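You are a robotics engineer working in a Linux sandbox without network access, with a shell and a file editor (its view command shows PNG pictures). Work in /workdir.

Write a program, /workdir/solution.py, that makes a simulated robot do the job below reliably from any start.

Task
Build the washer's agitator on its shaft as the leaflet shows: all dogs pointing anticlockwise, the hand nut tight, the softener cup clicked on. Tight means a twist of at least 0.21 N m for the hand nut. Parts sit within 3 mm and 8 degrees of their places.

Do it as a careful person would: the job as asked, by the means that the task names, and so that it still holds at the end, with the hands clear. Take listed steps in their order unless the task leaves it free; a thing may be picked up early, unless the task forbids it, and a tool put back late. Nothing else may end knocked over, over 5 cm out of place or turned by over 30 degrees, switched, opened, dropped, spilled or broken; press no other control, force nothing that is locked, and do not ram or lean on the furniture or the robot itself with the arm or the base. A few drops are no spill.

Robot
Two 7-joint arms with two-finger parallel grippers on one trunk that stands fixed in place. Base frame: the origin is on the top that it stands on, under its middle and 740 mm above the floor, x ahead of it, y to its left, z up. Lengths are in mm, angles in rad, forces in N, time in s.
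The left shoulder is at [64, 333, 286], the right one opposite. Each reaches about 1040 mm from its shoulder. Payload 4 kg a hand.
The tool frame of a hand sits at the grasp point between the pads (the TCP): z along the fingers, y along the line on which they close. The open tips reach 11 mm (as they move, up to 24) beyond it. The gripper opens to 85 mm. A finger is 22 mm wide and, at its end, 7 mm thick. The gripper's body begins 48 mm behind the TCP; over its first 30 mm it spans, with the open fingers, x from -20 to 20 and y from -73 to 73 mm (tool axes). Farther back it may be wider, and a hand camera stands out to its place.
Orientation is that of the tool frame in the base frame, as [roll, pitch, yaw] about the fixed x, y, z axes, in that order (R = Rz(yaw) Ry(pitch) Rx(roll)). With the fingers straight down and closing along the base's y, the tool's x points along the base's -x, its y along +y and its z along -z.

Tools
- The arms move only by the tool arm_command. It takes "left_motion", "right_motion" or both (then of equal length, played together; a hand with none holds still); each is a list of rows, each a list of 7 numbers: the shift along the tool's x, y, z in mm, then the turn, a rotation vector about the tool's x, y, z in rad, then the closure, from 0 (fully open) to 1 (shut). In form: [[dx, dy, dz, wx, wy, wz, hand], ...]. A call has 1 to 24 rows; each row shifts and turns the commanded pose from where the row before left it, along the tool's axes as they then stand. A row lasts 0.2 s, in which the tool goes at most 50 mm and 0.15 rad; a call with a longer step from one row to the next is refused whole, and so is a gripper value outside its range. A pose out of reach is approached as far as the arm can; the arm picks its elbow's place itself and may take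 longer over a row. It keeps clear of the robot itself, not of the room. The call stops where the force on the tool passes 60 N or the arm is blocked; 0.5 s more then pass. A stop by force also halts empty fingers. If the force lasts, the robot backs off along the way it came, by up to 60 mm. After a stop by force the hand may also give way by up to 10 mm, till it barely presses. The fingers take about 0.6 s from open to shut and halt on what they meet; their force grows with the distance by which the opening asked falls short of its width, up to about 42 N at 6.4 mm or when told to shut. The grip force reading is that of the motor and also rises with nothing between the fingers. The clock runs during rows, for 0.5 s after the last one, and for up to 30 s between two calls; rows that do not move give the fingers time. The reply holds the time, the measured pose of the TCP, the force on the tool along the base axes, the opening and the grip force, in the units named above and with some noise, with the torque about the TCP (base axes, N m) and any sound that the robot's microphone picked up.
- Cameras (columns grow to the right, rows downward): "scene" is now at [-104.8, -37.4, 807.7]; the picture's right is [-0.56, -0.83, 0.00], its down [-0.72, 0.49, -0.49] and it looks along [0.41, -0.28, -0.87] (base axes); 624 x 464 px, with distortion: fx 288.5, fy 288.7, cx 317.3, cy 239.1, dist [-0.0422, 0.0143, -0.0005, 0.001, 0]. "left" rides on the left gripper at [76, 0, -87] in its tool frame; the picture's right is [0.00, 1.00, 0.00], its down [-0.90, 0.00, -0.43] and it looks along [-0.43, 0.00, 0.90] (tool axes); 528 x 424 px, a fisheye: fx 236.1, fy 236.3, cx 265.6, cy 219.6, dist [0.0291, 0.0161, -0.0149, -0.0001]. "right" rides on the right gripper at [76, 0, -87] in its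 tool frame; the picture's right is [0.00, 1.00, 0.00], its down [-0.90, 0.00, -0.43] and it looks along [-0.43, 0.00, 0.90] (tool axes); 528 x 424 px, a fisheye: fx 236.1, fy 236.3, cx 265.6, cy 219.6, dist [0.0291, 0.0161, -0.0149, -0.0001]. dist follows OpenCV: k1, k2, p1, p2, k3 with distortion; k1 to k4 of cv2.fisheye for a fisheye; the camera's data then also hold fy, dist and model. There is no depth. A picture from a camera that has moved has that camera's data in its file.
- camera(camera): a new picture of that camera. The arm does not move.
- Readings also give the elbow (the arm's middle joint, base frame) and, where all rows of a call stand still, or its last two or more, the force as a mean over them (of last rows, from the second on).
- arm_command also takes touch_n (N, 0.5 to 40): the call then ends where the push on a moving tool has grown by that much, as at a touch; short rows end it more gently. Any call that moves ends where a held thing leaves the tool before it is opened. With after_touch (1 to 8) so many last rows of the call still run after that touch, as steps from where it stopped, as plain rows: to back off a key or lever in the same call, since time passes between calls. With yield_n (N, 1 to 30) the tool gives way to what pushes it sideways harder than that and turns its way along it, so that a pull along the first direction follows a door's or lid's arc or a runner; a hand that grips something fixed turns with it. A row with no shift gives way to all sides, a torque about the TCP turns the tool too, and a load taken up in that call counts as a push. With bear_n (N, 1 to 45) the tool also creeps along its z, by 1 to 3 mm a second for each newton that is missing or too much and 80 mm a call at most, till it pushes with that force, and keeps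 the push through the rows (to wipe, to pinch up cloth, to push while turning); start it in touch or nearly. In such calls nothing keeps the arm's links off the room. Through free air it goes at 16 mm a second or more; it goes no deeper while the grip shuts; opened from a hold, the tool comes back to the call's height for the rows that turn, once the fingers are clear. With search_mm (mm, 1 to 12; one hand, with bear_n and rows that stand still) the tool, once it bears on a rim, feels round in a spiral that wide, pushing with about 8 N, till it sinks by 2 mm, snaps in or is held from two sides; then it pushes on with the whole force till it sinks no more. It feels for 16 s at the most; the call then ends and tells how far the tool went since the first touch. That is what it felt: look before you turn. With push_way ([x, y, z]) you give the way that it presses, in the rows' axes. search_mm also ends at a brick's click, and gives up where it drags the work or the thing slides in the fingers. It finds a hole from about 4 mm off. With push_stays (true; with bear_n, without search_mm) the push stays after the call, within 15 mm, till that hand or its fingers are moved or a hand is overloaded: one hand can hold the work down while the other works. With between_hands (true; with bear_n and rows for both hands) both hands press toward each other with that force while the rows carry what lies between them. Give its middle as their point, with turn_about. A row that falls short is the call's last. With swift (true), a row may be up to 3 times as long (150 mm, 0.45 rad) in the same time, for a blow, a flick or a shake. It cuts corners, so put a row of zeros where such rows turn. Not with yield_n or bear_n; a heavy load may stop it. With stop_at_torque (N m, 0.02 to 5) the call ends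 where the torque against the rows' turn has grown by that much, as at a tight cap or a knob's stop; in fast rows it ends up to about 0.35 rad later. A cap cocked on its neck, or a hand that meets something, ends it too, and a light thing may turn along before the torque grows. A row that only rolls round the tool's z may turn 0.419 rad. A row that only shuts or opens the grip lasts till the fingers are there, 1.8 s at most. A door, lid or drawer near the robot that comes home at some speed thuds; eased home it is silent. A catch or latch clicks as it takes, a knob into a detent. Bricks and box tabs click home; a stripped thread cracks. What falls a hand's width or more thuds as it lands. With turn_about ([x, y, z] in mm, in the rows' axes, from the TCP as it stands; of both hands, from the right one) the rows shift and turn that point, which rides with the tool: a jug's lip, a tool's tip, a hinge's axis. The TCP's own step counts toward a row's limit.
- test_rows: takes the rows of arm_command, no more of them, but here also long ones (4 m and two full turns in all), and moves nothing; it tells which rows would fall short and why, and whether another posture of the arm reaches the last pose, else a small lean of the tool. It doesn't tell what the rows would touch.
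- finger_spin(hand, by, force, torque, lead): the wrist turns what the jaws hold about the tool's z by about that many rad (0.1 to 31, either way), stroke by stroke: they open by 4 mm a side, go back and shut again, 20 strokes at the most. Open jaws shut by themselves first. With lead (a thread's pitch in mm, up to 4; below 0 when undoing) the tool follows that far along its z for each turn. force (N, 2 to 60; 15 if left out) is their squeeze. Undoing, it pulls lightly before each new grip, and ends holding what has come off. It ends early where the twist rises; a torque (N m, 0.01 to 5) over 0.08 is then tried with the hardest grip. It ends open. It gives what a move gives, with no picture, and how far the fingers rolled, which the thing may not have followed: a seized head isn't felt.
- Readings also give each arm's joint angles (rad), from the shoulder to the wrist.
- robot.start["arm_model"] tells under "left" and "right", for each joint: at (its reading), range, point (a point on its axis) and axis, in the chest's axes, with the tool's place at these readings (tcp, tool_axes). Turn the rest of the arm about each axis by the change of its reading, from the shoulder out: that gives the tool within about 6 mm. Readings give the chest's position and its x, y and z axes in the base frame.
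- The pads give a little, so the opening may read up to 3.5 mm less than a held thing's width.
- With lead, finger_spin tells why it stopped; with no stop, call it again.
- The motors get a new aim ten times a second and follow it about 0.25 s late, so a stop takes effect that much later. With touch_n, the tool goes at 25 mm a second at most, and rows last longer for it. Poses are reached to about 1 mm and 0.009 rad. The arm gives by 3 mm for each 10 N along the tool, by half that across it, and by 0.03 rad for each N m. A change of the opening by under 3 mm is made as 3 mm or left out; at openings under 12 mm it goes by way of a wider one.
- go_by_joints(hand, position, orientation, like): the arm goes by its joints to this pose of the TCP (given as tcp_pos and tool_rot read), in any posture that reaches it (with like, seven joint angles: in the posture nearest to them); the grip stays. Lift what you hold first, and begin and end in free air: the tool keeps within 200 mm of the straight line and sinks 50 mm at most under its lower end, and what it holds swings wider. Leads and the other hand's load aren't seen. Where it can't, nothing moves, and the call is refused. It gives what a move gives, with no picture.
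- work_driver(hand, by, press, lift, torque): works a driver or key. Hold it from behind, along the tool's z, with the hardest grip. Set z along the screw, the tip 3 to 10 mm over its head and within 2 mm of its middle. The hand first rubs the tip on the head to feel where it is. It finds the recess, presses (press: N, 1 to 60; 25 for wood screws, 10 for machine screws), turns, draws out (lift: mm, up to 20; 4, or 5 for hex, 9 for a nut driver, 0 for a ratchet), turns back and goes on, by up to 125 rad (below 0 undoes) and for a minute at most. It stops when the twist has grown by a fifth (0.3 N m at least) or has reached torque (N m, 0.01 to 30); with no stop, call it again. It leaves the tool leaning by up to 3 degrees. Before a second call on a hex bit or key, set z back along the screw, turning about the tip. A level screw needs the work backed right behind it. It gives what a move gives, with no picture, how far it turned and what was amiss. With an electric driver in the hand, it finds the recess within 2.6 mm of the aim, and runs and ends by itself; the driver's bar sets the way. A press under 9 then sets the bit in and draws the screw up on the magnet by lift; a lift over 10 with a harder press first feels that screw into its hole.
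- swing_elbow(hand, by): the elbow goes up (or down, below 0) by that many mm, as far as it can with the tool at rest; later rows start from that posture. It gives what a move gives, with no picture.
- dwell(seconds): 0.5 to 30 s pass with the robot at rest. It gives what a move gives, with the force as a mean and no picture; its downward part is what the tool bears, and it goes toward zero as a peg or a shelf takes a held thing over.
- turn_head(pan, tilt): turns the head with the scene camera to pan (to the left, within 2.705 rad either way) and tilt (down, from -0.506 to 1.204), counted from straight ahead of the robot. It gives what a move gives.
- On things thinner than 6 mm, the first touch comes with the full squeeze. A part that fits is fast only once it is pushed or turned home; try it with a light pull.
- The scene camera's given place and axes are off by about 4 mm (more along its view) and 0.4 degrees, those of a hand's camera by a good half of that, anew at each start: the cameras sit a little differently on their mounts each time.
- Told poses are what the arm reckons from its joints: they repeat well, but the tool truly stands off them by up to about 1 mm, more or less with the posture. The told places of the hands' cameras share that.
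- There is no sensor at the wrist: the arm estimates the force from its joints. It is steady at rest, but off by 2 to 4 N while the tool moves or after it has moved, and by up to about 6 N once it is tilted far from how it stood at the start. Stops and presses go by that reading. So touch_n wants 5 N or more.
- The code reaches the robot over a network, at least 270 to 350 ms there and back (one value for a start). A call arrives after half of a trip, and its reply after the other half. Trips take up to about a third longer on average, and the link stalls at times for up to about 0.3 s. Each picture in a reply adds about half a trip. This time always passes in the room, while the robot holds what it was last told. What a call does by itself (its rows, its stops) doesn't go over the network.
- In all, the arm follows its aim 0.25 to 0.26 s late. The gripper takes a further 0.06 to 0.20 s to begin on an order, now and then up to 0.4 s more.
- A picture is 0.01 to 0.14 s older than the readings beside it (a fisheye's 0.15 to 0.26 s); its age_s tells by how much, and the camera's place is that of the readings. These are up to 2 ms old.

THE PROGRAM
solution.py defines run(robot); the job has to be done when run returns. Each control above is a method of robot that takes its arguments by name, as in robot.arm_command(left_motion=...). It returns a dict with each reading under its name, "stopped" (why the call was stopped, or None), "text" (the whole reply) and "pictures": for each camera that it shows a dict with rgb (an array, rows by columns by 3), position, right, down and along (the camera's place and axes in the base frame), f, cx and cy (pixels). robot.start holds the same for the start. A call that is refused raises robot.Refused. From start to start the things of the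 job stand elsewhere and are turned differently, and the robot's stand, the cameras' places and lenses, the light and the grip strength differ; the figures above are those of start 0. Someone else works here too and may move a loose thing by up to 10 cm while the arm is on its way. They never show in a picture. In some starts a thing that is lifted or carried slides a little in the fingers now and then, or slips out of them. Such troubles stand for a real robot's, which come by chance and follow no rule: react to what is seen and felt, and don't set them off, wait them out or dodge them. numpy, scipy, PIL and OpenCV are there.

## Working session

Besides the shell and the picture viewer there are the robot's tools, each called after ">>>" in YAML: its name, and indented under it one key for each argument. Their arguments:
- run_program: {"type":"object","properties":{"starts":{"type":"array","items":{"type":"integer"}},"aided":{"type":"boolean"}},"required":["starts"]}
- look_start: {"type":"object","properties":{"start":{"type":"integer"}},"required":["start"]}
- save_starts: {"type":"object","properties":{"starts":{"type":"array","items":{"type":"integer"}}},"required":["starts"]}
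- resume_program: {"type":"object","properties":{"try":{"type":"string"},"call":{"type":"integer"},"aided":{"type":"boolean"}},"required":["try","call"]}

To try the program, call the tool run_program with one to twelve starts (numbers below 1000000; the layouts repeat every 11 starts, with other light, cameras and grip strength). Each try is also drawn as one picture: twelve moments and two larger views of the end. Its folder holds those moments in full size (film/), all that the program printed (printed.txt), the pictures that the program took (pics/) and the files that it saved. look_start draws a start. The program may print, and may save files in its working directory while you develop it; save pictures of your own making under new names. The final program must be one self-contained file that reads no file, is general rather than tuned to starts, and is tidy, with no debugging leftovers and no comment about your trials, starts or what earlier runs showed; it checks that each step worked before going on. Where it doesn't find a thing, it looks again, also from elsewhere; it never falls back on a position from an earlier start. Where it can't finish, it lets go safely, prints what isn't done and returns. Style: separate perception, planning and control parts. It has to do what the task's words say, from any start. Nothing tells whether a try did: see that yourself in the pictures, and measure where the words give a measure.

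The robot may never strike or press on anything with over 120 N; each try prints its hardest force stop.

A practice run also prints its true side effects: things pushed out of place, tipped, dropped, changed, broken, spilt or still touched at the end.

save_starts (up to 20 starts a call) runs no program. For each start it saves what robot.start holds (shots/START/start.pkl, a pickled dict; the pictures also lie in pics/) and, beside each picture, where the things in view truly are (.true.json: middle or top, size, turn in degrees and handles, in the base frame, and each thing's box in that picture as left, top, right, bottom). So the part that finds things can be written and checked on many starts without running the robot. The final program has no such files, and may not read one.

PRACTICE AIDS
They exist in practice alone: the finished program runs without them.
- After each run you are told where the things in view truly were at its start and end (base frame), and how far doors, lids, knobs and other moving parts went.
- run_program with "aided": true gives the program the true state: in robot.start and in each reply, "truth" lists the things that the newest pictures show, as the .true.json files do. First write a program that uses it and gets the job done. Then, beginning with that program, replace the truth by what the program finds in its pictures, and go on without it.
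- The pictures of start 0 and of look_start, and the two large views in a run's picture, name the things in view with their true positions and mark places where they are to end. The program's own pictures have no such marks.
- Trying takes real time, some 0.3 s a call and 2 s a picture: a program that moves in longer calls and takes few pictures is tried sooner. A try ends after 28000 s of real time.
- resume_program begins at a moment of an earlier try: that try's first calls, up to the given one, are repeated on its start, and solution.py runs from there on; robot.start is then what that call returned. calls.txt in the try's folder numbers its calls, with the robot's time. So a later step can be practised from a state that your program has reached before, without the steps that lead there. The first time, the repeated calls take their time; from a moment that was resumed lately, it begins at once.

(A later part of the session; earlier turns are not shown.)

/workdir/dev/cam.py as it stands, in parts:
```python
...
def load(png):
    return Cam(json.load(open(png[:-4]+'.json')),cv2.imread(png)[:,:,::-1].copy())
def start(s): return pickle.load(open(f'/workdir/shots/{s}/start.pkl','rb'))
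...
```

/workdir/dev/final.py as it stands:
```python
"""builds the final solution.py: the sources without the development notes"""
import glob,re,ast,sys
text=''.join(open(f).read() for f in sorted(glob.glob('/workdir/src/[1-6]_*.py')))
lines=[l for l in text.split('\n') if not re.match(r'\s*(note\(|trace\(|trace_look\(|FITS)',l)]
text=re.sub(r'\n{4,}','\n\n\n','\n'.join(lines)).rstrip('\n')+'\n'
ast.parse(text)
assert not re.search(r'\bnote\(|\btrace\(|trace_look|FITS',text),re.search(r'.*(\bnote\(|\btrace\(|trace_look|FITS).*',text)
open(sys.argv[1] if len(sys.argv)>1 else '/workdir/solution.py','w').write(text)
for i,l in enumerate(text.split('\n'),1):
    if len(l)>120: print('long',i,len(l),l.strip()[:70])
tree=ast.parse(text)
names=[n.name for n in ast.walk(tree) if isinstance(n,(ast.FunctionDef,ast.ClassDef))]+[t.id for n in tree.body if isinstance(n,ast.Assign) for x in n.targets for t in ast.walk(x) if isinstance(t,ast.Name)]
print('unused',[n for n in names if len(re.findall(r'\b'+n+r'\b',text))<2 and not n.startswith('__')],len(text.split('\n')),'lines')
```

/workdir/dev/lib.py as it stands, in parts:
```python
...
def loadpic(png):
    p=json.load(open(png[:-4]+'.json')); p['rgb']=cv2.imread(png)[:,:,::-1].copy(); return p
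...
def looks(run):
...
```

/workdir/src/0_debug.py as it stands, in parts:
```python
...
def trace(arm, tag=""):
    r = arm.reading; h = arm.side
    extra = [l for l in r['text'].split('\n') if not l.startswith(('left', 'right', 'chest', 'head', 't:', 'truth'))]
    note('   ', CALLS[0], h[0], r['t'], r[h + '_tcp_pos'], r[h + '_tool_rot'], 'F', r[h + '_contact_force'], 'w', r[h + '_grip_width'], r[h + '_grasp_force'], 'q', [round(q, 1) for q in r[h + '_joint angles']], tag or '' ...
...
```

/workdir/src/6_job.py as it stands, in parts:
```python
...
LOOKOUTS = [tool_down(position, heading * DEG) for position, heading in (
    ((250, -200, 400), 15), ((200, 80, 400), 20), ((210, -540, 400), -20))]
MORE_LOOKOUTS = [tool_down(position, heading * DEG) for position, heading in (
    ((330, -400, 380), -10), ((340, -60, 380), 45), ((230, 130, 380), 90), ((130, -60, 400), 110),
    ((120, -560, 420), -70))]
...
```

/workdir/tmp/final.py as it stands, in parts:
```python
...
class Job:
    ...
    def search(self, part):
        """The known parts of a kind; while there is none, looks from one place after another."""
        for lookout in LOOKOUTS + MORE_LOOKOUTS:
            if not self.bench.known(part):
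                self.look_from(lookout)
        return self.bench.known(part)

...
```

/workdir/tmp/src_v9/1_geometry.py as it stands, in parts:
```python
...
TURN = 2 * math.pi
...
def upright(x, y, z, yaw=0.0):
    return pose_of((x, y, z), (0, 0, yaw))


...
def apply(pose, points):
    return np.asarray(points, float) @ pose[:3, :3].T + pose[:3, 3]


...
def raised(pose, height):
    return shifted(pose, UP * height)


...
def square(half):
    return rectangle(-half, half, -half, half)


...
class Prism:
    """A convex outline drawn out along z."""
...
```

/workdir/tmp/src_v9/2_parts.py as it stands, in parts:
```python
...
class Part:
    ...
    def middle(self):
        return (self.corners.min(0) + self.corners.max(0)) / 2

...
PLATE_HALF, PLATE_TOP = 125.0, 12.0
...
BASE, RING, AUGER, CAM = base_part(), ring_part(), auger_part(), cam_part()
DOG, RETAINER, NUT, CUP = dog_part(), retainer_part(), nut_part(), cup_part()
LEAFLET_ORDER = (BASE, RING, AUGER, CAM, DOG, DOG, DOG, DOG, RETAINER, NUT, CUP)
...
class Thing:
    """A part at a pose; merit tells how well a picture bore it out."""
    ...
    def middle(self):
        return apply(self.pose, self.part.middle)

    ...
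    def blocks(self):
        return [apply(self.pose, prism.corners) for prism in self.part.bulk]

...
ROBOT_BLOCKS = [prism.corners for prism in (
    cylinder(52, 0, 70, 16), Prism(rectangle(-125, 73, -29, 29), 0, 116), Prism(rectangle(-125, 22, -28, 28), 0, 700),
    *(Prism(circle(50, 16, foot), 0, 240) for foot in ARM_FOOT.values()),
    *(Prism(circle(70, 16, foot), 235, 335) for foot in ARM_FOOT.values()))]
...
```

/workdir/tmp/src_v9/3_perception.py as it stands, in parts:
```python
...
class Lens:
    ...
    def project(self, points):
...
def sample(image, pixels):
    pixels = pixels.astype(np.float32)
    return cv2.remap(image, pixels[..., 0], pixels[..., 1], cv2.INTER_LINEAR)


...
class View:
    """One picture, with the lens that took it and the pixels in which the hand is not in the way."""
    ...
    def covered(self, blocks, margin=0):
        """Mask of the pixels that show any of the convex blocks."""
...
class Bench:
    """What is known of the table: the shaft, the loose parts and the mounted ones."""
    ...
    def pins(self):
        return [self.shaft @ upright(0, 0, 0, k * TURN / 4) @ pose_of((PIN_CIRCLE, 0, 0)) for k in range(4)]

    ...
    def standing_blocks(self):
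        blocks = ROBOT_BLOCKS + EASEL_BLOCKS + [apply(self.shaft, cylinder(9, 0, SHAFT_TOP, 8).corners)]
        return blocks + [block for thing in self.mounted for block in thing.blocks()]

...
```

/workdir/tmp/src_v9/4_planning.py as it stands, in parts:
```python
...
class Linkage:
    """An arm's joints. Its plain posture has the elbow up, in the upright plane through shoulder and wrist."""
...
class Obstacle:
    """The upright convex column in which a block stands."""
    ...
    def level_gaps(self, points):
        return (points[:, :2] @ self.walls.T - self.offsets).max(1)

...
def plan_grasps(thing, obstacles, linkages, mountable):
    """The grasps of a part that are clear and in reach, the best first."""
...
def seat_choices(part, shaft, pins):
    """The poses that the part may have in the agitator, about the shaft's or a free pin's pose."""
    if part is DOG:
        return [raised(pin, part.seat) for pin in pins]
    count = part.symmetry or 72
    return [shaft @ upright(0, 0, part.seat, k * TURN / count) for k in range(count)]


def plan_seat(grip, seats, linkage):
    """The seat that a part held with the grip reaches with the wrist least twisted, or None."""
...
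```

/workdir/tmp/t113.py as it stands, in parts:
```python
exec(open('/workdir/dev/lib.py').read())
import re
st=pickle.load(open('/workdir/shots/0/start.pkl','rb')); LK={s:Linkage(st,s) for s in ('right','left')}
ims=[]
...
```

>>> run_program:
  starts: [116,117,118,119,120,121,122,123,124,126,127,128]

```text
start 116: the program ran to its end; ended at 1047 s after 449 calls; force stops 0; side effects: none; picture: runs/057_start116/film.png
truly, at the start (base frame, mm): vaned base middle [197.0, -617.0, 83.0], turned -38.0 degrees; thrust ring middle [399.0, -327.0, 4.0], turned 79.0 degrees; spiral auger middle [60.0, 146.0, 47.0], turned 24.0 degrees; drive cam middle [312.0, -41.0, 12.0], turned -152.0 degrees; agitator dog middle [393.0, -179.0, 9.0], turned -138.0 degrees; agitator dog middle [406.0, -39.0, 9.0], turned -32.0 degrees; agitator dog middle [379.0, -224.0, 9.0], turned 121.0 degrees; agitator dog middle [318.0, 133.0, 9.0], turned -94.0 degrees; dog retainer middle [406.0, -446.0, 8.0], turned -12.0 degrees; hand nut middle [82.0, -74.0, 9.0], turned -141.0 degrees; softener cup middle [221.0, 105.0, 48.0], turned -10.0 degrees
truly, at the end (base frame, mm): vaned base middle [200.0, -250.0, 95.0], turned 89.0 degrees; spiral auger middle [200.0, -249.0, 144.0], turned -33.0 degrees; hand nut middle [200.0, -250.0, 226.0], turned -120.0 degrees; softener cup middle [200.0, -249.0, 232.0], turned -38.0 degrees
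Trying again: the part slipped out of the fingers.
The agitator is built.
calls 449

start 117: the program ran to its end; ended at 887 s after 406 calls; force stops 0; side effects: none; picture: runs/057_start117/film.png
truly, at the start (base frame, mm): vaned base middle [182.0, -548.0, 83.0], turned 146.0 degrees; thrust ring middle [391.0, -313.0, 4.0], turned 47.0 degrees; spiral auger middle [193.0, 15.0, 47.0], turned 82.0 degrees; drive cam middle [408.0, 29.0, 12.0], turned -17.0 degrees; agitator dog middle [358.0, -75.0, 9.0], turned -13.0 degrees; agitator dog middle [355.0, 164.0, 9.0], turned 73.0 degrees; agitator dog middle [209.0, 170.0, 9.0], turned 32.0 degrees; agitator dog middle [392.0, 227.0, 9.0], turned 38.0 degrees; dog retainer middle [396.0, -446.0, 8.0], turned 124.0 degrees; hand nut middle [314.0, 41.0, 9.0], turned 133.0 degrees; softener cup middle [114.0, 170.0, 48.0], turned -19.0 degrees
truly, at the end (base frame, mm): vaned base middle [200.0, -249.0, 95.0], turned -90.0 degrees; thrust ring middle [200.0, -250.0, 93.0], turned 73.0 degrees; spiral auger middle [200.0, -250.0, 144.0], turned 39.0 degrees; drive cam middle [201.0, -250.0, 189.0], turned 0.0 degrees; agitator dog middle [207.0, -281.0, 192.0], turned -88.0 degrees; agitator dog middle [194.0, -219.0, 192.0], turned 90.0 degrees; agitator dog middle [169.0, -258.0, 192.0], turned -179.0 degrees; agitator dog middle [232.0, -243.0, 192.0], turned 0.0 degrees; dog retainer middle [199.0, -250.0, 209.0], turned 167.0 degrees; hand nut middle [200.0, -250.0, 226.0], turned 65.0 degrees; softener cup middle [200.0, -250.0, 232.0], turned -68.0 degrees
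The agitator is built.
calls 406

start 118: the program ran to its end; ended at 1352 s after 572 calls; force stops 0; side effects: none; picture: runs/057_start118/film.png
truly, at the start (base frame, mm): vaned base middle [206.0, -544.0, 83.0], turned 99.0 degrees; thrust ring middle [394.0, -278.0, 4.0], turned 162.0 degrees; spiral auger middle [193.0, -77.0, 47.0], turned -73.0 degrees; drive cam middle [357.0, -29.0, 12.0], turned 16.0 degrees; agitator dog middle [396.0, -152.0, 9.0], turned -62.0 degrees; agitator dog middle [334.0, 75.0, 9.0], turned -130.0 degrees; agitator dog middle [311.0, 136.0, 9.0], turned -63.0 degrees; agitator dog middle [68.0, -62.0, 9.0], turned 179.0 degrees; dog retainer middle [395.0, -461.0, 8.0], turned -153.0 degrees; hand nut middle [402.0, 168.0, 9.0], turned 115.0 degrees; softener cup middle [122.0, 194.0, 48.0], turned 62.0 degrees
truly, at the end (base frame, mm): vaned base middle [200.0, -250.0, 95.0], turned -177.0 degrees; spiral auger middle [200.0, -250.0, 144.0], turned -117.0 degrees; agitator dog middle [193.0, -219.0, 192.0], turned 93.0 degrees; agitator dog middle [232.0, -243.0, 192.0], turned -2.0 degrees; agitator dog middle [169.0, -258.0, 192.0], turned 179.0 degrees; hand nut middle [200.0, -250.0, 226.0], turned 56.0 degrees; softener cup middle [200.0, -250.0, 232.0], turned 34.0 degrees
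Trying again: the fingers did not close on the thrust ring.
Trying again: the dog is not seen in its seat.
The agitator is built.
calls 572

start 119: the program ran to its end; ended at 879 s after 398 calls; force stops 0; side effects: none; picture: runs/057_start119/film.png
truly, at the start (base frame, mm): vaned base middle [165.0, -526.0, 83.0], turned 177.0 degrees; thrust ring middle [399.0, -286.0, 4.0], turned 17.0 degrees; spiral auger middle [152.0, -24.0, 47.0], turned 95.0 degrees; drive cam middle [340.0, -35.0, 12.0], turned -62.0 degrees; agitator dog middle [357.0, 105.0, 9.0], turned -8.0 degrees; agitator dog middle [348.0, 179.0, 9.0], turned -146.0 degrees; agitator dog middle [356.0, -121.0, 9.0], turned -49.0 degrees; agitator dog middle [278.0, 79.0, 9.0], turned 50.0 degrees; dog retainer middle [357.0, -398.0, 8.0], turned 16.0 degrees; hand nut middle [381.0, -209.0, 9.0], turned 174.0 degrees; softener cup middle [180.0, 170.0, 48.0], turned 15.0 degrees
truly, at the end (base frame, mm): vaned base middle [200.0, -250.0, 95.0], turned -91.0 degrees; thrust ring middle [200.0, -249.0, 93.0], turned 41.0 degrees; spiral auger middle [200.0, -250.0, 144.0], turned 65.0 degrees; drive cam middle [201.0, -250.0, 189.0], turned -90.0 degrees; agitator dog middle [208.0, -282.0, 192.0], turned -90.0 degrees; agitator dog middle [193.0, -219.0, 192.0], turned 90.0 degrees; agitator dog middle [169.0, -258.0, 192.0], turned 179.0 degrees; agitator dog middle [231.0, -243.0, 192.0], turned 2.0 degrees; dog retainer middle [199.0, -250.0, 209.0], turned 61.0 degrees; hand nut middle [200.0, -250.0, 226.0], turned 158.0 degrees; softener cup middle [200.0, -250.0, 232.0], turned -30.0 degrees
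The agitator is built.
calls 398

start 120: the program ran to its end; ended at 884 s after 402 calls; force stops 0; side effects: none; picture: runs/057_start120/film.png
truly, at the start (base frame, mm): vaned base middle [188.0, -579.0, 83.0], turned 164.0 degrees; thrust ring middle [395.0, -275.0, 4.0], turned 166.0 degrees; spiral auger middle [140.0, -3.0, 47.0], turned 89.0 degrees; drive cam middle [363.0, -62.0, 12.0], turned 166.0 degrees; agitator dog middle [359.0, 147.0, 9.0], turned 24.0 degrees; agitator dog middle [261.0, 37.0, 9.0], turned 40.0 degrees; agitator dog middle [282.0, 158.0, 9.0], turned 56.0 degrees; agitator dog middle [206.0, -101.0, 9.0], turned 94.0 degrees; dog retainer middle [403.0, -519.0, 8.0], turned -129.0 degrees; hand nut middle [272.0, -56.0, 9.0], turned -70.0 degrees; softener cup middle [121.0, 194.0, 48.0], turned 163.0 degrees
truly, at the end (base frame, mm): vaned base middle [201.0, -250.0, 95.0], turned -90.0 degrees; thrust ring middle [200.0, -250.0, 93.0], turned -179.0 degrees; spiral auger middle [200.0, -250.0, 144.0], turned 45.0 degrees; drive cam middle [200.0, -251.0, 189.0], turned 180.0 degrees; agitator dog middle [208.0, -282.0, 192.0], turned -90.0 degrees; agitator dog middle [232.0, -243.0, 192.0], turned 2.0 degrees; agitator dog middle [169.0, -258.0, 192.0], turned 179.0 degrees; agitator dog middle [194.0, -219.0, 192.0], turned 89.0 degrees; dog retainer middle [200.0, -249.0, 209.0], turned -73.0 degrees; hand nut middle [200.0, -250.0, 226.0], turned -113.0 degrees; softener cup middle [200.0, -250.0, 232.0], turned 133.0 degrees
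The agitator is built.
calls 402

start 121: the program ran to its end; ended at 1083 s after 474 calls; force stops 0; side effects: none; picture: runs/057_start121/film.png
truly, at the start (base frame, mm): vaned base middle [171.0, -612.0, 83.0], turned 70.0 degrees; thrust ring middle [323.0, -409.0, 4.0], turned 33.0 degrees; spiral auger middle [165.0, -35.0, 47.0], turned 94.0 degrees; drive cam middle [321.0, -45.0, 12.0], turned 97.0 degrees; agitator dog middle [68.0, 118.0, 9.0], turned 15.0 degrees; agitator dog middle [386.0, -222.0, 9.0], turned -106.0 degrees; agitator dog middle [311.0, 223.0, 9.0], turned 51.0 degrees; agitator dog middle [416.0, -110.0, 9.0], turned -92.0 degrees; dog retainer middle [378.0, -551.0, 8.0], turned -159.0 degrees; hand nut middle [401.0, -276.0, 9.0], turned -53.0 degrees; softener cup middle [417.0, 99.0, 48.0], turned 148.0 degrees
truly, at the end (base frame, mm): vaned base middle [201.0, -250.0, 95.0], turned -180.0 degrees; thrust ring middle [201.0, -251.0, 93.0], turned 157.0 degrees; spiral auger middle [200.0, -250.0, 144.0], turned 64.0 degrees; drive cam middle [201.0, -251.0, 189.0], turned 90.0 degrees; agitator dog middle [208.0, -282.0, 192.0], turned -90.0 degrees; agitator dog middle [169.0, -258.0, 192.0], turned 178.0 degrees; agitator dog middle [194.0, -219.0, 192.0], turned 91.0 degrees; agitator dog middle [232.0, -243.0, 192.0], turned 2.0 degrees; dog retainer middle [199.0, -250.0, 209.0], turned -100.0 degrees; hand nut middle [200.0, -250.0, 226.0], turned -73.0 degrees; softener cup middle [200.0, -250.0, 232.0], turned 133.0 degrees
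Trying again: the fingers did not close on the thrust ring.
The agitator is built.
calls 474

start 122: the program ran to its end; ended at 965 s after 448 calls; force stops 0; side effects: none; picture: runs/057_start122/film.png
truly, at the start (base frame, mm): vaned base middle [187.0, -560.0, 83.0], turned 75.0 degrees; thrust ring middle [404.0, -223.0, 4.0], turned 0.0 degrees; spiral auger middle [136.0, 12.0, 47.0], turned 93.0 degrees; drive cam middle [366.0, -56.0, 12.0], turned -138.0 degrees; agitator dog middle [388.0, 173.0, 9.0], turned -22.0 degrees; agitator dog middle [234.0, -29.0, 9.0], turned 180.0 degrees; agitator dog middle [318.0, 114.0, 9.0], turned -21.0 degrees; agitator dog middle [430.0, -154.0, 9.0], turned 163.0 degrees; dog retainer middle [379.0, -556.0, 8.0], turned 21.0 degrees; hand nut middle [379.0, 95.0, 9.0], turned -67.0 degrees; softener cup middle [201.0, 236.0, 48.0], turned -74.0 degrees
truly, at the end (base frame, mm): vaned base middle [200.0, -250.0, 95.0], turned -180.0 degrees; thrust ring middle [200.0, -249.0, 93.0], turned 14.0 degrees; spiral auger middle [200.0, -250.0, 144.0], turned 49.0 degrees; drive cam middle [201.0, -250.0, 189.0], turned -180.0 degrees; agitator dog middle [232.0, -243.0, 192.0], turned -1.0 degrees; agitator dog middle [193.0, -219.0, 192.0], turned 94.0 degrees; agitator dog middle [208.0, -282.0, 192.0], turned -90.0 degrees; agitator dog middle [169.0, -257.0, 192.0], turned -179.0 degrees; dog retainer middle [200.0, -250.0, 209.0], turned 81.0 degrees; hand nut middle [200.0, -250.0, 226.0], turned -127.0 degrees; softener cup middle [200.0, -250.0, 232.0], turned -119.0 degrees
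Trying again: the fingers did not close on the drive cam.
The agitator is built.
calls 448

start 123: the program ran to its end; ended at 976 s after 435 calls; force stops 0; side effects: none; picture: runs/057_start123/film.png
truly, at the start (base frame, mm): vaned base middle [196.0, -531.0, 83.0], turned -179.0 degrees; thrust ring middle [377.0, -250.0, 4.0], turned 72.0 degrees; spiral auger middle [242.0, 17.0, 47.0], turned 91.0 degrees; drive cam middle [407.0, -9.0, 12.0], turned 87.0 degrees; agitator dog middle [390.0, -125.0, 9.0], turned -91.0 degrees; agitator dog middle [317.0, -77.0, 9.0], turned 88.0 degrees; agitator dog middle [25.0, -208.0, 9.0], turned 118.0 degrees; agitator dog middle [358.0, 93.0, 9.0], turned 139.0 degrees; dog retainer middle [367.0, -479.0, 8.0], turned -154.0 degrees; hand nut middle [410.0, -346.0, 9.0], turned -134.0 degrees; softener cup middle [140.0, 195.0, 48.0], turned 142.0 degrees
truly, at the end (base frame, mm): vaned base middle [200.0, -250.0, 95.0], turned -90.0 degrees; spiral auger middle [200.0, -250.0, 144.0], turned 58.0 degrees; agitator dog middle [231.0, -243.0, 192.0], turned 1.0 degrees; softener cup middle [200.0, -250.0, 232.0], turned 97.0 degrees
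Trying again: the fingers did not close on the vaned base.
The agitator is built.
calls 435

start 124: the program ran to its end; ended at 868 s after 384 calls; force stops 0; side effects: none; picture: runs/057_start124/film.png
truly, at the start (base frame, mm): vaned base middle [165.0, -663.0, 83.0], turned 125.0 degrees; thrust ring middle [410.0, -284.0, 4.0], turned 130.0 degrees; spiral auger middle [143.0, -9.0, 47.0], turned 75.0 degrees; drive cam middle [375.0, -30.0, 12.0], turned -21.0 degrees; agitator dog middle [420.0, 94.0, 9.0], turned -39.0 degrees; agitator dog middle [341.0, 123.0, 9.0], turned 106.0 degrees; agitator dog middle [249.0, -42.0, 9.0], turned 9.0 degrees; agitator dog middle [392.0, 185.0, 9.0], turned -180.0 degrees; dog retainer middle [387.0, -425.0, 8.0], turned 17.0 degrees; hand nut middle [390.0, -169.0, 9.0], turned -172.0 degrees; softener cup middle [8.0, 138.0, 48.0], turned 0.0 degrees
truly, at the end (base frame, mm): vaned base middle [201.0, -250.0, 95.0], turned -90.0 degrees; thrust ring middle [201.0, -249.0, 93.0], turned 141.0 degrees; spiral auger middle [200.0, -250.0, 144.0], turned 30.0 degrees; drive cam middle [199.0, -250.0, 189.0], turned 0.0 degrees; agitator dog middle [206.0, -281.0, 192.0], turned -88.0 degrees; agitator dog middle [168.0, -257.0, 192.0], turned -176.0 degrees; agitator dog middle [231.0, -242.0, 192.0], turned -3.0 degrees; agitator dog middle [193.0, -219.0, 192.0], turned 91.0 degrees; dog retainer middle [200.0, -250.0, 209.0], turned 62.0 degrees; hand nut middle [200.0, -250.0, 226.0], turned 156.0 degrees; softener cup middle [200.0, -250.0, 232.0], turned -61.0 degrees
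The agitator is built.
calls 384

start 126: the program ran to its end; ended at 814 s after 384 calls; force stops 0; side effects: none; picture: runs/057_start126/film.png
truly, at the start (base frame, mm): vaned base middle [205.0, -593.0, 83.0], turned -146.0 degrees; thrust ring middle [360.0, -354.0, 4.0], turned 2.0 degrees; spiral auger middle [130.0, -38.0, 47.0], turned 87.0 degrees; drive cam middle [361.0, -70.0, 12.0], turned -74.0 degrees; agitator dog middle [320.0, 158.0, 9.0], turned -22.0 degrees; agitator dog middle [233.0, -72.0, 9.0], turned 1.0 degrees; agitator dog middle [368.0, -268.0, 9.0], turned 170.0 degrees; agitator dog middle [234.0, -115.0, 9.0], turned 99.0 degrees; dog retainer middle [428.0, -520.0, 8.0], turned 14.0 degrees; hand nut middle [402.0, -169.0, 9.0], turned -39.0 degrees; softener cup middle [165.0, 180.0, 48.0], turned -9.0 degrees
truly, at the end (base frame, mm): vaned base middle [200.0, -250.0, 95.0], turned -91.0 degrees; thrust ring middle [200.0, -250.0, 93.0], turned 32.0 degrees; spiral auger middle [200.0, -250.0, 144.0], turned 43.0 degrees; drive cam middle [200.0, -251.0, 189.0], turned -90.0 degrees; agitator dog middle [207.0, -282.0, 192.0], turned -90.0 degrees; agitator dog middle [231.0, -244.0, 192.0], turned -1.0 degrees; agitator dog middle [193.0, -219.0, 192.0], turned 90.0 degrees; agitator dog middle [168.0, -258.0, 192.0], turned -180.0 degrees; dog retainer middle [199.0, -250.0, 209.0], turned 74.0 degrees; hand nut middle [200.0, -250.0, 226.0], turned -69.0 degrees; softener cup middle [200.0, -250.0, 232.0], turned -54.0 degrees
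The agitator is built.
calls 384

start 127: the program ran to its end; ended at 975 s after 424 calls; force stops 0; side effects: none; picture: runs/057_start127/film.png
truly, at the start (base frame, mm): vaned base middle [197.0, -617.0, 83.0], turned -38.0 degrees; thrust ring middle [399.0, -327.0, 4.0], turned 79.0 degrees; spiral auger middle [60.0, 146.0, 47.0], turned 24.0 degrees; drive cam middle [312.0, -41.0, 12.0], turned -152.0 degrees; agitator dog middle [393.0, -179.0, 9.0], turned -138.0 degrees; agitator dog middle [406.0, -39.0, 9.0], turned -32.0 degrees; agitator dog middle [379.0, -224.0, 9.0], turned 121.0 degrees; agitator dog middle [318.0, 133.0, 9.0], turned -94.0 degrees; dog retainer middle [406.0, -446.0, 8.0], turned -12.0 degrees; hand nut middle [82.0, -74.0, 9.0], turned -141.0 degrees; softener cup middle [221.0, 105.0, 48.0], turned -10.0 degrees
truly, at the end (base frame, mm): vaned base middle [200.0, -250.0, 95.0], turned 90.0 degrees; spiral auger middle [200.0, -250.0, 144.0], turned -36.0 degrees; hand nut middle [200.0, -250.0, 226.0], turned -148.0 degrees; softener cup middle [200.0, -250.0, 232.0], turned -55.0 degrees
The agitator is built.
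calls 424

start 128: the program ran to its end; ended at 1264 s after 514 calls; force stops 0; side effects: none; picture: runs/057_start128/film.png
truly, at the start (base frame, mm): vaned base middle [182.0, -548.0, 83.0], turned 146.0 degrees; thrust ring middle [391.0, -313.0, 4.0], turned 47.0 degrees; spiral auger middle [193.0, 15.0, 47.0], turned 82.0 degrees; drive cam middle [408.0, 29.0, 12.0], turned -17.0 degrees; agitator dog middle [358.0, -75.0, 9.0], turned -13.0 degrees; agitator dog middle [355.0, 164.0, 9.0], turned 73.0 degrees; agitator dog middle [209.0, 170.0, 9.0], turned 32.0 degrees; agitator dog middle [393.0, 227.0, 9.0], turned 38.0 degrees; dog retainer middle [396.0, -447.0, 8.0], turned 124.0 degrees; hand nut middle [314.0, 41.0, 9.0], turned 133.0 degrees; softener cup middle [114.0, 170.0, 48.0], turned -19.0 degrees
truly, at the end (base frame, mm): vaned base middle [200.0, -249.0, 95.0], turned -90.0 degrees; thrust ring middle [200.0, -249.0, 93.0], turned 71.0 degrees; spiral auger middle [200.0, -250.0, 144.0], turned 37.0 degrees; drive cam middle [201.0, -250.0, 189.0], turned 0.0 degrees; agitator dog middle [208.0, -281.0, 192.0], turned -90.0 degrees; agitator dog middle [194.0, -219.0, 192.0], turned 92.0 degrees; agitator dog middle [168.0, -257.0, 192.0], turned 176.0 degrees; agitator dog middle [232.0, -243.0, 192.0], turned 1.0 degrees; dog retainer middle [199.0, -250.0, 209.0], turned 167.0 degrees; hand nut middle [200.0, -250.0, 226.0], turned 66.0 degrees; softener cup middle [200.0, -250.0, 232.0], turned -64.0 degrees
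Trying again: the part slipped out of the fingers.
The agitator is built.
calls 514
```

```bash
cd /workdir; grep -v '^    ' runs/057_start118/trace.txt | cut -c1-170 | grep -v '^carry\|^close-up' | grep -B12 -A24 'not seen in its seat'; cat tmp/aud.py | head -40
```

```text
recheck None
lowered drive cam [-0.1  0.3 -0. ] 177.0 True
confirm drive cam 1 (array([0.4, 0.3, 1.5]), -0.0, 0.76, 0)
approach dog right [ 389.8 -157.3   34.5] 30 0 13 0.0 True
grip dog [ 0.43 -0.   34.2 ] 89.9 0.73 moved [-0.29  0.04]
recheck None
lowered dog [-0.1  0.   4.1] 187.1 False
recheck (array([ 0.1, -0.2,  0.3]), array([ -0.,  -0., -13.]))
confirm dog 1 (array([-1.3,  0.5,  1.2]), -11.4, 0.82, -90)
confirm dog 2 (array([0.4, 0.5, 5.2]), -10.5, 0.82, -90)
confirm dog 3 (array([0.3, 0.4, 5.3]), -10.3, 0.75, -90)
confirm dog 4 (array([0.6, 0.6, 5.7]), -10.8, 0.79, -90)
SETBACK the dog is not seen in its seat
confirm dog 1 (array([0.6, 1. , 8.2]), -9.2, 0.79, -90)
confirm dog 2 (array([0.6, 1.3, 8.6]), -10.6, 0.75, -90)
confirm dog 3 (array([0.7, 1.2, 8.3]), -10.5, 0.8, -90)
take again dog [0.7 1.2 8.3] -10.5
recheck (array([-0.,  0.,  3.]), array([ 0. ,  0. , -2.2]))
lowered dog [0.6 0.2 0.6] 183.6 True
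confirm dog 1 (array([ 0.7,  0.1, -1.3]), 2.2, 0.97, -90)
examined dog [68.0, -62.0, 9.0] 3 (array([ 67.9, -61.6,   9. ]), array([-0.,  0.,  1.]), np.float64(0.95), [191])
approach dog left [ 67.7 -68.8  25.2] -91 20 13 61.8 False
confirmed? [ 67.1 -61.7   9. ] 0.7 False
set down [218. -41.  27.] [20, 0]
examined dog [311.0, 137.0, 9.0] 3 (array([311.1, 136. ,   9. ]), array([ 0., -0.,  1.]), np.float64(0.78), [138])
approach dog right [304.7 132.6  34.5] 27 0 13 0.6 True
grip dog [-0.24 -0.09 34.1 ] 89.2 0.63 moved [ 0.04 -0.08]
recheck None
lowered dog [ 0.3 -0.3 -0.4] 182.6 True
confirm dog 1 (array([0. , 0.1, 0.6]), -2.0, 0.94, 0)
examined dog [210.0, -40.0, 9.0] 3 (array([209.8, -40.1,   9. ]), array([-0., -0.,  1.]), np.float64(0.86), [142])
approach dog right [202.6 -38.8  34.5] -10 0 13 1.3 True
grip dog [ 0.13  0.13 34.9 ] 90.5 0.65 moved [-0.03 -0.46]
recheck None
lowered dog [ 0.3  0.2 -0.2] 182.8 True
confirm dog 1 (array([ 0.4, -0.5,  0.4]), -0.7, 1.0, 180)
examined dog [333.0, 75.0, 9.0] 3 (array([333.6,  75.4,   9. ]), array([ 0., -0.,  1.]), np.float64(0.92), [161])
import re,glob,collections,numpy as np
G=collections.defaultdict(list);C=collections.defaultdict(list);K=[];M=collections.defaultdict(list)
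for f in [f for p in ('041','042','043','047','048','049') for f in glob.glob(f'/workdir/runs/{p}_*/trace.txt')]:
    for l in open(f):
        m=re.match(r'grip ([a-z ]+) \[.*\] (\S+) (\S+) moved',l)
        if m: G[m[1]].append(float(m[3]))
        m=re.match(r'confirm ([a-z ]+) \[.*\] (\S+) (\S+)$',l) or re.match(r'confirm ([a-z ]+) 1 \(array.*\), (\S+), (\S+),',l)
        if m: C[m[1]].append(float(m[3]))
        if l.startswith('calib'): K.append([float(x) for x in re.findall(r'-?\d+\.?\d*',l)])
        if l.startswith('map'):
            L=eval(l[4:]); M['count'].append(len(L))
            for n,p,me in L: M[n].append(me)
for T,n in((G,'grip'),(C,'confirm'),(M,'map')):
    print(n)
    for k,v in T.items(): print('  ',k,len(v),sorted(v)[:6],np.median(v))
K=np.array(K);print(K.min(0),K.max(0))
```

```bash
cd /workdir; sed -i "s/('041','042','043','047','048','049')/('056','057')/" tmp/aud.py; python3 tmp/aud.py; python3 - <<'E'
import re,glob,numpy as np
for f in sorted(glob.glob('/workdir/runs/05[67]_*/trace.txt')):
    F=[(np.linalg.norm([float(x) for x in re.search(r'F \[(.*?)\]',l)[1].split(',')]),l.split()[0]) for l in open(f) if ' F [' in l]
    print(f.split('/')[3][4:],round(max(F)[0]),end='; ')
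E
python3 dev/final.py tmp/final.py
```

```text
grip
   vaned base 27 [0.9, 0.92, 0.92, 0.92, 0.93, 0.94] 0.94
   thrust ring 24 [0.63, 0.76, 0.77, 0.8, 0.83, 0.83] 0.92
   auger 24 [0.75, 0.75, 0.78, 0.78, 0.78, 0.78] 0.83
   drive cam 24 [0.72, 0.73, 0.73, 0.74, 0.75, 0.75] 0.795
   dog 100 [0.63, 0.64, 0.65, 0.66, 0.66, 0.66] 0.81
   retainer 24 [0.78, 0.86, 0.87, 0.88, 0.88, 0.88] 0.9
   hand nut 25 [0.92, 0.94, 0.94, 0.94, 0.94, 0.96] 1.0
   softener cup 25 [0.81, 0.83, 0.83, 0.84, 0.84, 0.84] 0.86
confirm
   vaned base 24 [0.82, 0.83, 0.83, 0.84, 0.84, 0.84] 0.86
   thrust ring 24 [0.79, 0.82, 0.93, 0.93, 0.95, 0.95] 0.96
   auger 24 [0.73, 0.75, 0.75, 0.77, 0.83, 0.86] 0.915
   drive cam 24 [0.74, 0.76, 0.77, 0.77, 0.79, 0.8] 0.83
   dog 194 [0.76, 0.76, 0.79, 0.82, 0.92, 0.94] 1.0
   retainer 24 [1.0, 1.0, 1.0, 1.0, 1.0, 1.0] 1.0
   hand nut 24 [0.83, 0.84, 0.84, 0.84, 0.84, 0.87] 0.88
   softener cup 24 [0.75, 0.77, 0.77, 0.78, 0.78, 0.78] 0.8
map
   count 24 [11, 11, 11, 11, 11, 11] 11.0
   auger 24 [0.69, 0.7, 0.77, 0.77, 0.79, 0.79] 0.94
   drive cam 24 [0.76, 0.78, 0.8, 0.82, 0.83, 0.84] 0.87
   dog 96 [0.68, 0.69, 0.7, 0.72, 0.74, 0.75] 1.0
   thrust ring 24 [0.85, 0.85, 0.87, 0.87, 0.89, 0.89] 0.935
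   softener cup 24 [0.84, 0.85, 0.85, 0.86, 0.86, 0.86] 0.88
   vaned base 24 [0.98, 0.98, 0.98, 0.99, 0.99, 0.99] 1.0
   retainer 24 [1.0, 1.0, 1.0, 1.0, 1.0, 1.0] 1.0
   hand nut 24 [0.91, 0.91, 0.96, 0.96, 0.96, 0.97] 1.0
[-3.3400e+00 -3.0700e+00 -5.3700e+00  1.9921e+02 -2.5072e+02 -2.0000e-01
  8.3000e-01] [ 2.3500e+00  4.8900e+00  3.0900e+00  2.0063e+02 -2.4951e+02  1.2000e-01
  8.9000e-01]
start102 22; start104 20; start105 23; start106 20; start107 21; start108 21; start109 21; start110 21; start111 22; start112 24; start113 22; start115 22; start116 20; start117 21; start118 22; start119 20; start120 22; start121 21; start122 22; start123 23; start124 21; start126 19; start127 23; start128 22; unused ['run'] 2068 lines
```

```bash
cd /workdir; cat > tmp/t114.py <<'E'
exec(open('/workdir/dev/lib.py').read())
st=pickle.load(open('/workdir/shots/0/start.pkl','rb')); LK={s:Linkage(st,s) for s in ('right','left')}
sh=upright(200,-250,0)
part={'dog':DOG,'nut':NUT,'cup':CUP,'auger':AUGER}[sys.argv[1]]
b=Bench(); b.shaft=sh; b.mounted=[Thing(p,raised(sh,p.seat)) for p in LEAFLET_ORDER[:LEAFLET_ORDER.index(part)] if p is not DOG]
obs=[Obstacle(x) for x in b.blocks()]
solid=[Obstacle(x) for x in ROBOT_BLOCKS if x[:,2].min()<100]+[Obstacle(apply(sh,Prism(square(PLATE_HALF),0,PLATE_TOP).corners))]
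rng=np.random.default_rng(0)
seats=seat_choices(part,sh,b.pins())
ys=np.arange(-460,341,32)
for x in (0,25,50,80,110,150,200,440):
    row=''
    for y in ys:
        t=Thing(part,upright(x,y,0,rng.uniform(0,TURN)))
        if min(o.level_gaps(t.middle[None])[0] for o in solid)<part.radius+3: row+=' # '; continue
        t0=time.time()
        g=next(plan_grasps(t,obs,LK,lambda grip:plan_seat(grip,seats,LK['right']) is not None),None)
        row+=' '+('X' if g is None else '.' if g.for_mounting else g.side[0].upper() if g.cost>100 else g.side[0])+' '
    print('%4d'%x,row,flush=True)
print('    ',''.join('%3d'%(y//10) for y in ys))
E
(python3 tmp/t114.py dog > tmp/o1.txt; python3 tmp/t114.py auger > tmp/o3.txt) & (python3 tmp/t114.py nut > tmp/o2.txt; python3 tmp/t114.py cup > tmp/o4.txt); wait; for i in 1 2 3 4; do cat tmp/o$i.txt; done
```

```text
Still running in the background as job /tmp/bash_jobs.1000/f6d550edeb63 (pid 13633).
```

```bash
cat /tmp/bash_jobs.1000/f6d550edeb63/stdout /tmp/bash_jobs.1000/f6d550edeb63/stderr
```

```text
   0  X  X  X  #  #  #  X  X  R  r  l  l  #  #  #  #  #  .  .  .  .  .  r  r  #  # 
  25  X  X  X  #  #  #  X  L  l  l  r  l  #  #  #  #  #  r  .  .  .  r  R  #  #  # 
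  50  r  X  #  #  #  #  #  L  r  l  r  #  l  #  #  #  #  r  .  .  .  r  R  #  #  # 
  80  r  r  #  #  #  #  #  #  #  #  #  #  .  #  #  #  .  .  .  .  .  r  r  #  #  # 
 110  r  r  X  #  #  #  #  #  #  #  #  #  .  .  r  r  .  .  .  .  .  .  r  #  #  # 
 150  r  r  #  #  #  #  #  #  #  #  #  #  .  .  .  .  .  .  .  .  .  .  r  r  r  r 
 200  r  r  #  #  #  #  #  #  #  #  #  #  .  .  .  .  .  .  .  .  .  .  .  .  .  . 
 440  .  .  .  .  .  .  .  .  .  .  .  .  .  .  .  .  .  .  .  .  .  .  .  r  r  r 
     -46-43-40-37-34-30-27-24-21-18-14-11 -8 -5 -2  2  5  8 11 14 18 21 24 27 30 34
   0  X  X  X  #  #  #  X  X  r  l  r  l  l  #  #  #  #  .  .  .  .  .  r  r  #  # 
  25  X  X  X  #  #  #  X  X  r  l  r  l  l  #  #  #  #  .  .  .  .  r  r  #  #  # 
  50  r  R  #  #  #  #  #  X  l  l  l  l  l  #  #  #  r  .  .  .  .  r  r  #  #  # 
  80  r  r  #  #  #  #  #  #  #  #  #  #  l  #  #  #  r  .  .  .  .  r  r  #  #  # 
 110  r  r  X  #  #  #  #  #  #  #  #  #  .  r  r  r  r  .  .  .  .  .  r  X  #  # 
 150  r  r  R  #  #  #  #  #  #  #  #  #  .  .  .  .  .  .  .  .  .  .  .  r  r  r 
 200  r  r  r  #  #  #  #  #  #  #  #  #  .  .  .  .  .  .  .  .  .  .  .  .  .  . 
 440  .  .  .  .  .  .  .  .  .  .  .  .  .  .  .  .  .  .  .  .  .  .  .  r  r  r 
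     -46-43-40-37-34-30-27-24-21-18-14-11 -8 -5 -2  2  5  8 11 14 18 21 24 27 30 34
   0  r  #  #  #  #  #  #  #  r  r  .  #  #  #  #  #  #  #  #  .  .  .  #  #  #  # 
  25  r  #  #  #  #  #  #  #  #  #  #  #  #  #  #  #  #  #  #  .  .  .  #  #  #  # 
  50  r  #  #  #  #  #  #  #  #  #  #  #  #  #  #  #  #  #  .  .  .  #  #  #  #  # 
  80  r  #  #  #  #  #  #  #  #  #  #  #  #  #  #  #  #  #  .  .  .  #  #  #  #  # 
 110  r  #  #  #  #  #  #  #  #  #  #  #  #  #  #  #  #  #  .  .  .  .  #  #  #  # 
 150  r  #  #  #  #  #  #  #  #  #  #  #  #  .  .  .  .  .  .  .  .  .  .  #  #  # 
 200  .  #  #  #  #  #  #  #  #  #  #  #  #  .  .  .  .  .  .  .  .  .  .  .  .  . 
 440  .  .  .  .  .  .  .  .  .  .  .  .  .  .  .  .  .  .  .  .  .  .  .  .  r  r 
     -46-43-40-37-34-30-27-24-21-18-14-11 -8 -5 -2  2  5  8 11 14 18 21 24 27 30 34
   0  X  X  #  #  #  #  #  X  r  r  r  r  #  #  #  #  #  #  .  .  .  .  #  #  #  # 
  25  r  #  #  #  #  #  #  #  #  #  #  #  #  #  #  #  #  #  .  .  .  r  #  #  #  # 
  50  r  #  #  #  #  #  #  #  #  #  #  #  #  #  #  #  #  #  .  .  .  r  #  #  #  # 
  80  r  #  #  #  #  #  #  #  #  #  #  #  #  #  #  #  #  .  .  .  .  r  #  #  #  # 
 110  r  #  #  #  #  #  #  #  #  #  #  #  #  #  #  #  #  .  .  .  .  .  #  #  #  # 
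 150  r  #  #  #  #  #  #  #  #  #  #  #  #  .  .  .  .  .  .  .  .  .  .  #  #  # 
 200  r  #  #  #  #  #  #  #  #  #  #  #  #  .  .  .  .  .  .  .  .  .  .  .  .  . 
 440  .  .  .  .  .  .  .  .  .  .  .  .  .  .  .  .  .  .  .  .  .  .  .  r  r  r 
     -46-43-40-37-34-30-27-24-21-18-14-11 -8 -5 -2  2  5  8 11 14 18 21 24 27 30 34
```

```bash
cd /workdir; cat > tmp/t115.py <<'E'
exec(open('/workdir/dev/lib.py').read())
run='057_start119'; L=looks(run)[0]; p=loadpic(L['file'])
b=Bench(); b.shaft=upright(200,-250,0)
views=[View(p,t,L['mount'],85,L['gains']) for t in LOOKOUTS+MORE_LOOKOUTS]
us=[v.free&(1-v.covered(b.standing_blocks(),1)) for v in views]
ys=np.arange(-720,381,32)
for x in (-20,0,25,50,80,110,150,200,300,400,460):
    row=''
    for y in ys:
        P=np.array([[x+dx,y+dy,10.] for dx,dy in ((0,0),(10,0),(-10,0),(0,10),(0,-10))]); n=[]
        for v,u in zip(views,us):
            s=v.lens.eye-P[0]; n.append(bool(sample(u,v.lens.project(P)[None]).all() and s[2]>0.55*np.linalg.norm(s)))
        row+=' %d%d'%(sum(n[:3]),sum(n[3:])) if any(n) else '  .'
    print('%4d'%x,row)
print('    ',''.join('%3d'%(y//10) for y in ys))
E
python3 tmp/t115.py
```

```text
 -20   .  .  .  .  .  .  .  .  .  .  .  .  .  .  .  .  . 23 22 21 11  .  .  .  . 13 23 23 23 22 22 22 21  .  .
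   0   .  .  .  .  .  .  .  .  .  .  .  .  .  .  .  .  . 23 21 21 11  .  .  .  . 13 23 23 23 23 22 22  .  .  .
  25  01 01 01 01 01 01 01 01 01 01 01  .  .  . 11 12 13 23 22 21 31  .  .  .  . 13 23 23 23 23 22 12  .  .  .
  50  12 22 22 22 21 11 12 12 12 22 11  .  .  .  . 14 13 23 32 32 31  .  .  . 12 23 23 23 23 23 22  .  .  .  .
  80  22 22 22 22 31 31 22 23 13 22 22  .  .  .  . 34 34 33 33 33 33 23  .  . 23 33 33 23 23 23 23  .  .  .  .
 110  22 22 22 22 32 22 33 33 33 33 32 10  .  . 24 34 33 34 33 33 33 34 24 24 24 34 34 24 24 24 23 22  .  . 02
 150  22 22 22 22 32 23 24 24 24 24 24 25 34 24 25 34 34 35 24 25 25 25 25 24 34 34 34 34 24 24 23 23 22 22 22
 200  22 22 22 22 33 33 33 34 34 34 24 24 24 23  .  . 24 24 24 34 34 34 34 34 34 34 34 34 24 24 24 23 23 22 22
 300  22 22 22 22 32 32 33 32 32 32 33 34 35 35 35 35 35 34 34 34 34 34 34 34 34 34 34 34 24 24 24 24 23 23 23
 400  22 22 22 22 32 33 33 34 34 34 34 35 35 35 35 34 34 35 35 35 34 34 34 34 34 34 34 34 24 24 24 24 23 13 12
 460  22 22 22 22 33 33 33 34 34 34 34 34 33 33 33 33 33 34 34 34 34 34 34 34 34 34 34 24 24 24 14 03 02 02 01
     -72-69-66-63-60-56-53-50-47-44-40-37-34-31-28-24-21-18-15-12 -8 -5 -2  1  4  8 11 14 17 20 24 27 30 33 36
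```

```bash
cd /workdir; cp -r src tmp/src_v10; python3 dev/final.py; grep -n -i -E 'open\(|pickle|truth|debug|trial|practice|start [0-9]|print\(|import ' solution.py; grep -n '#' solution.py | grep -v '====' | cut -c1-150; python3 -c "
import importlib.util as u; s=u.spec_from_file_location('s','solution.py'); m=u.module_from_spec(s); import sys; sys.modules['s']=m; s.loader.exec_module(m); print('imports ok')"; tail -28 solution.py; md5sum solution.py
```

```text
unused ['run'] 2068 lines
6:import collections
7:import functools
8:import itertools
9:import math
10:from dataclasses import dataclass
12:import cv2
13:import numpy as np
14:from scipy import ndimage
15:from scipy.spatial import ConvexHull
16:from scipy.spatial.transform import Rotation
639:        def misses(trial):
641:                                   for (_, lens, _, pose), (points, pixels, normals) in zip(layout(trial), targets)])
2042:                print(f"Trying again: {setback}.")
2064:        print("The agitator is built.")
2066:        print(f"Stopped: {reason}. Not mounted: {', '.join(part.name for part in job.bench.due)}.")
19:# Geometry
156:# The parts' shapes. Each has its origin under the middle of its bore.
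159:# How the colour changes from outside an edge to inside it, as weights on red, green and blue.
167:# An OUTLINE shows against the background only, a LIP wherever it is a skyline, a MARK on its face.
231:    point: tuple                    # between the pads
233:    line: tuple = None              # on which the pads close; with none, any that is square to the part's axis
234:    slant: float = 35 * DEG         # how far from level that line may be
235:    underside: tuple = (0, 0, -1)   # the side that the part is to be set down on; with none, the one it lay on
237:    give: float = 4.0               # by how much the pads may end up closer than the width
244:    bulk: tuple         # prisms that enclose it
246:    spot: tuple         # as a spot in a picture: inner radius, outer radius, height
247:    symmetry: int       # like positions in a full turn; 0 for a round part
248:    width: float        # between the pads
249:    opening: float      # of the fingers on the way to it
250:    tips: tuple         # heights of the finger tips on it, the best first
251:    entry: float        # its height where it meets its guide
252:    guided: float       # the height under which its guide holds it
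253:    seat: float         # its height in the finished agitator
254:    pinches: tuple      # for moving it about or standing it up
255:    rim: float = 0.0    # distance of the grip from its axis
256:    face: Shape = None  # what shows best on the shaft, if not its whole shape
257:    key: Shape = None   # its square hole, which shows best how it is turned in the hand
361:    # Lying on its front, a dog has its tip on the table, out of the pads' reach: it goes on its back first.
410:    seen_from: float = 0.0      # the camera's distance
454:WRIST = 310.0       # from the TCP back to the joint where the hand bends
460:# The space behind the right arm is left to the leaflet's easel, which slopes away from the robot.
465:# Perception
468:TABLE_AREA = (-30, 560, -900, 600)     # x and y limits of the search for parts
1027:# Planning
1030:BUILDER, HELPER = "right", "left"       # the one arm mounts every part; the other fetches what it can't reach
1031:TRAVEL_HEIGHTS = (320.0, 260.0, 200.0)  # of an empty hand on its way; the highest that is in reach
1032:CARRY_HEIGHT, CARRY_MARGIN = 35.0, 15.0  # a load's least distance from the table and from things on it
1033:SWING_RADIUS = 245.0                    # the least distance from the arm's foot at which the hand swings round it
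1034:LOOK_HEIGHT = 100.0                     # of the hand over its grasp when it takes the last look
1035:STEEPEST_LEANS = -67 * DEG, 30 * DEG    # beyond them the hand's collar or its camera meets the table
1036:SLIGHT_LEAN = 36 * DEG                  # beyond it the hand leans sideways only, and gets there by the joints
1037:LOWEST_UPPER_ARM = 1.27                 # from upright; any lower, it would meet the agitator
1131:    for_mounting: bool      # or else only to set the part down in a better place
1383:# Control
1507:# The job
1518:# Stands over the shaft: a twist of the wrist in degrees and a step back from the shaft.
1521:# Shifts and turns with which a part that has stuck is tried again.
1568:        self.failed_grasps = []     # a grasp counts as failed from its beginning until it has worked
1569:        self.taken_from = None      # the pose that the latest load had on the table
1570:        self.used_places = []       # where parts have been set down
1571:        self.begun = False          # whether the part that is due may be on the shaft already
1572:        self.upset = set()          # the kinds of part that may have fallen over
1573:        self.lost_at = []           # where such a part left the fingers
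1578:    # ---- finding things
1696:    # ---- taking parts
1863:    # ---- mounting parts
2000:    # ---- the whole
imports ok
                self.add(part)
            except Setback as setback:
                print(f"Trying again: {setback}.")
                self.upset.add(part)
                shaken = True

    def stand_back(self):
        """Leaves the hands empty and clear of the work. A load that has no better place goes straight down."""
        for _ in range(TRIES):
            try:
                self.recover()
                self.leave_shaft()
                self.builder.travel(PARKING[BUILDER])
                return self.make_way_for(self.builder)
            except (Setback, Impossible):
                if self.load and self.load.held:
                    self.load.arm.lower(self.load.pose[2, 3])
                    self.let_go(self.load.width + 10)


def run(robot):
    job = Job(robot)
    try:
        job.build()
        print("The agitator is built.")
    except Exception as reason:
        print(f"Stopped: {reason}. Not mounted: {', '.join(part.name for part in job.bench.due)}.")
    job.stand_back()
030c91b6e0ae8278b430f2d514c30138  solution.py
```

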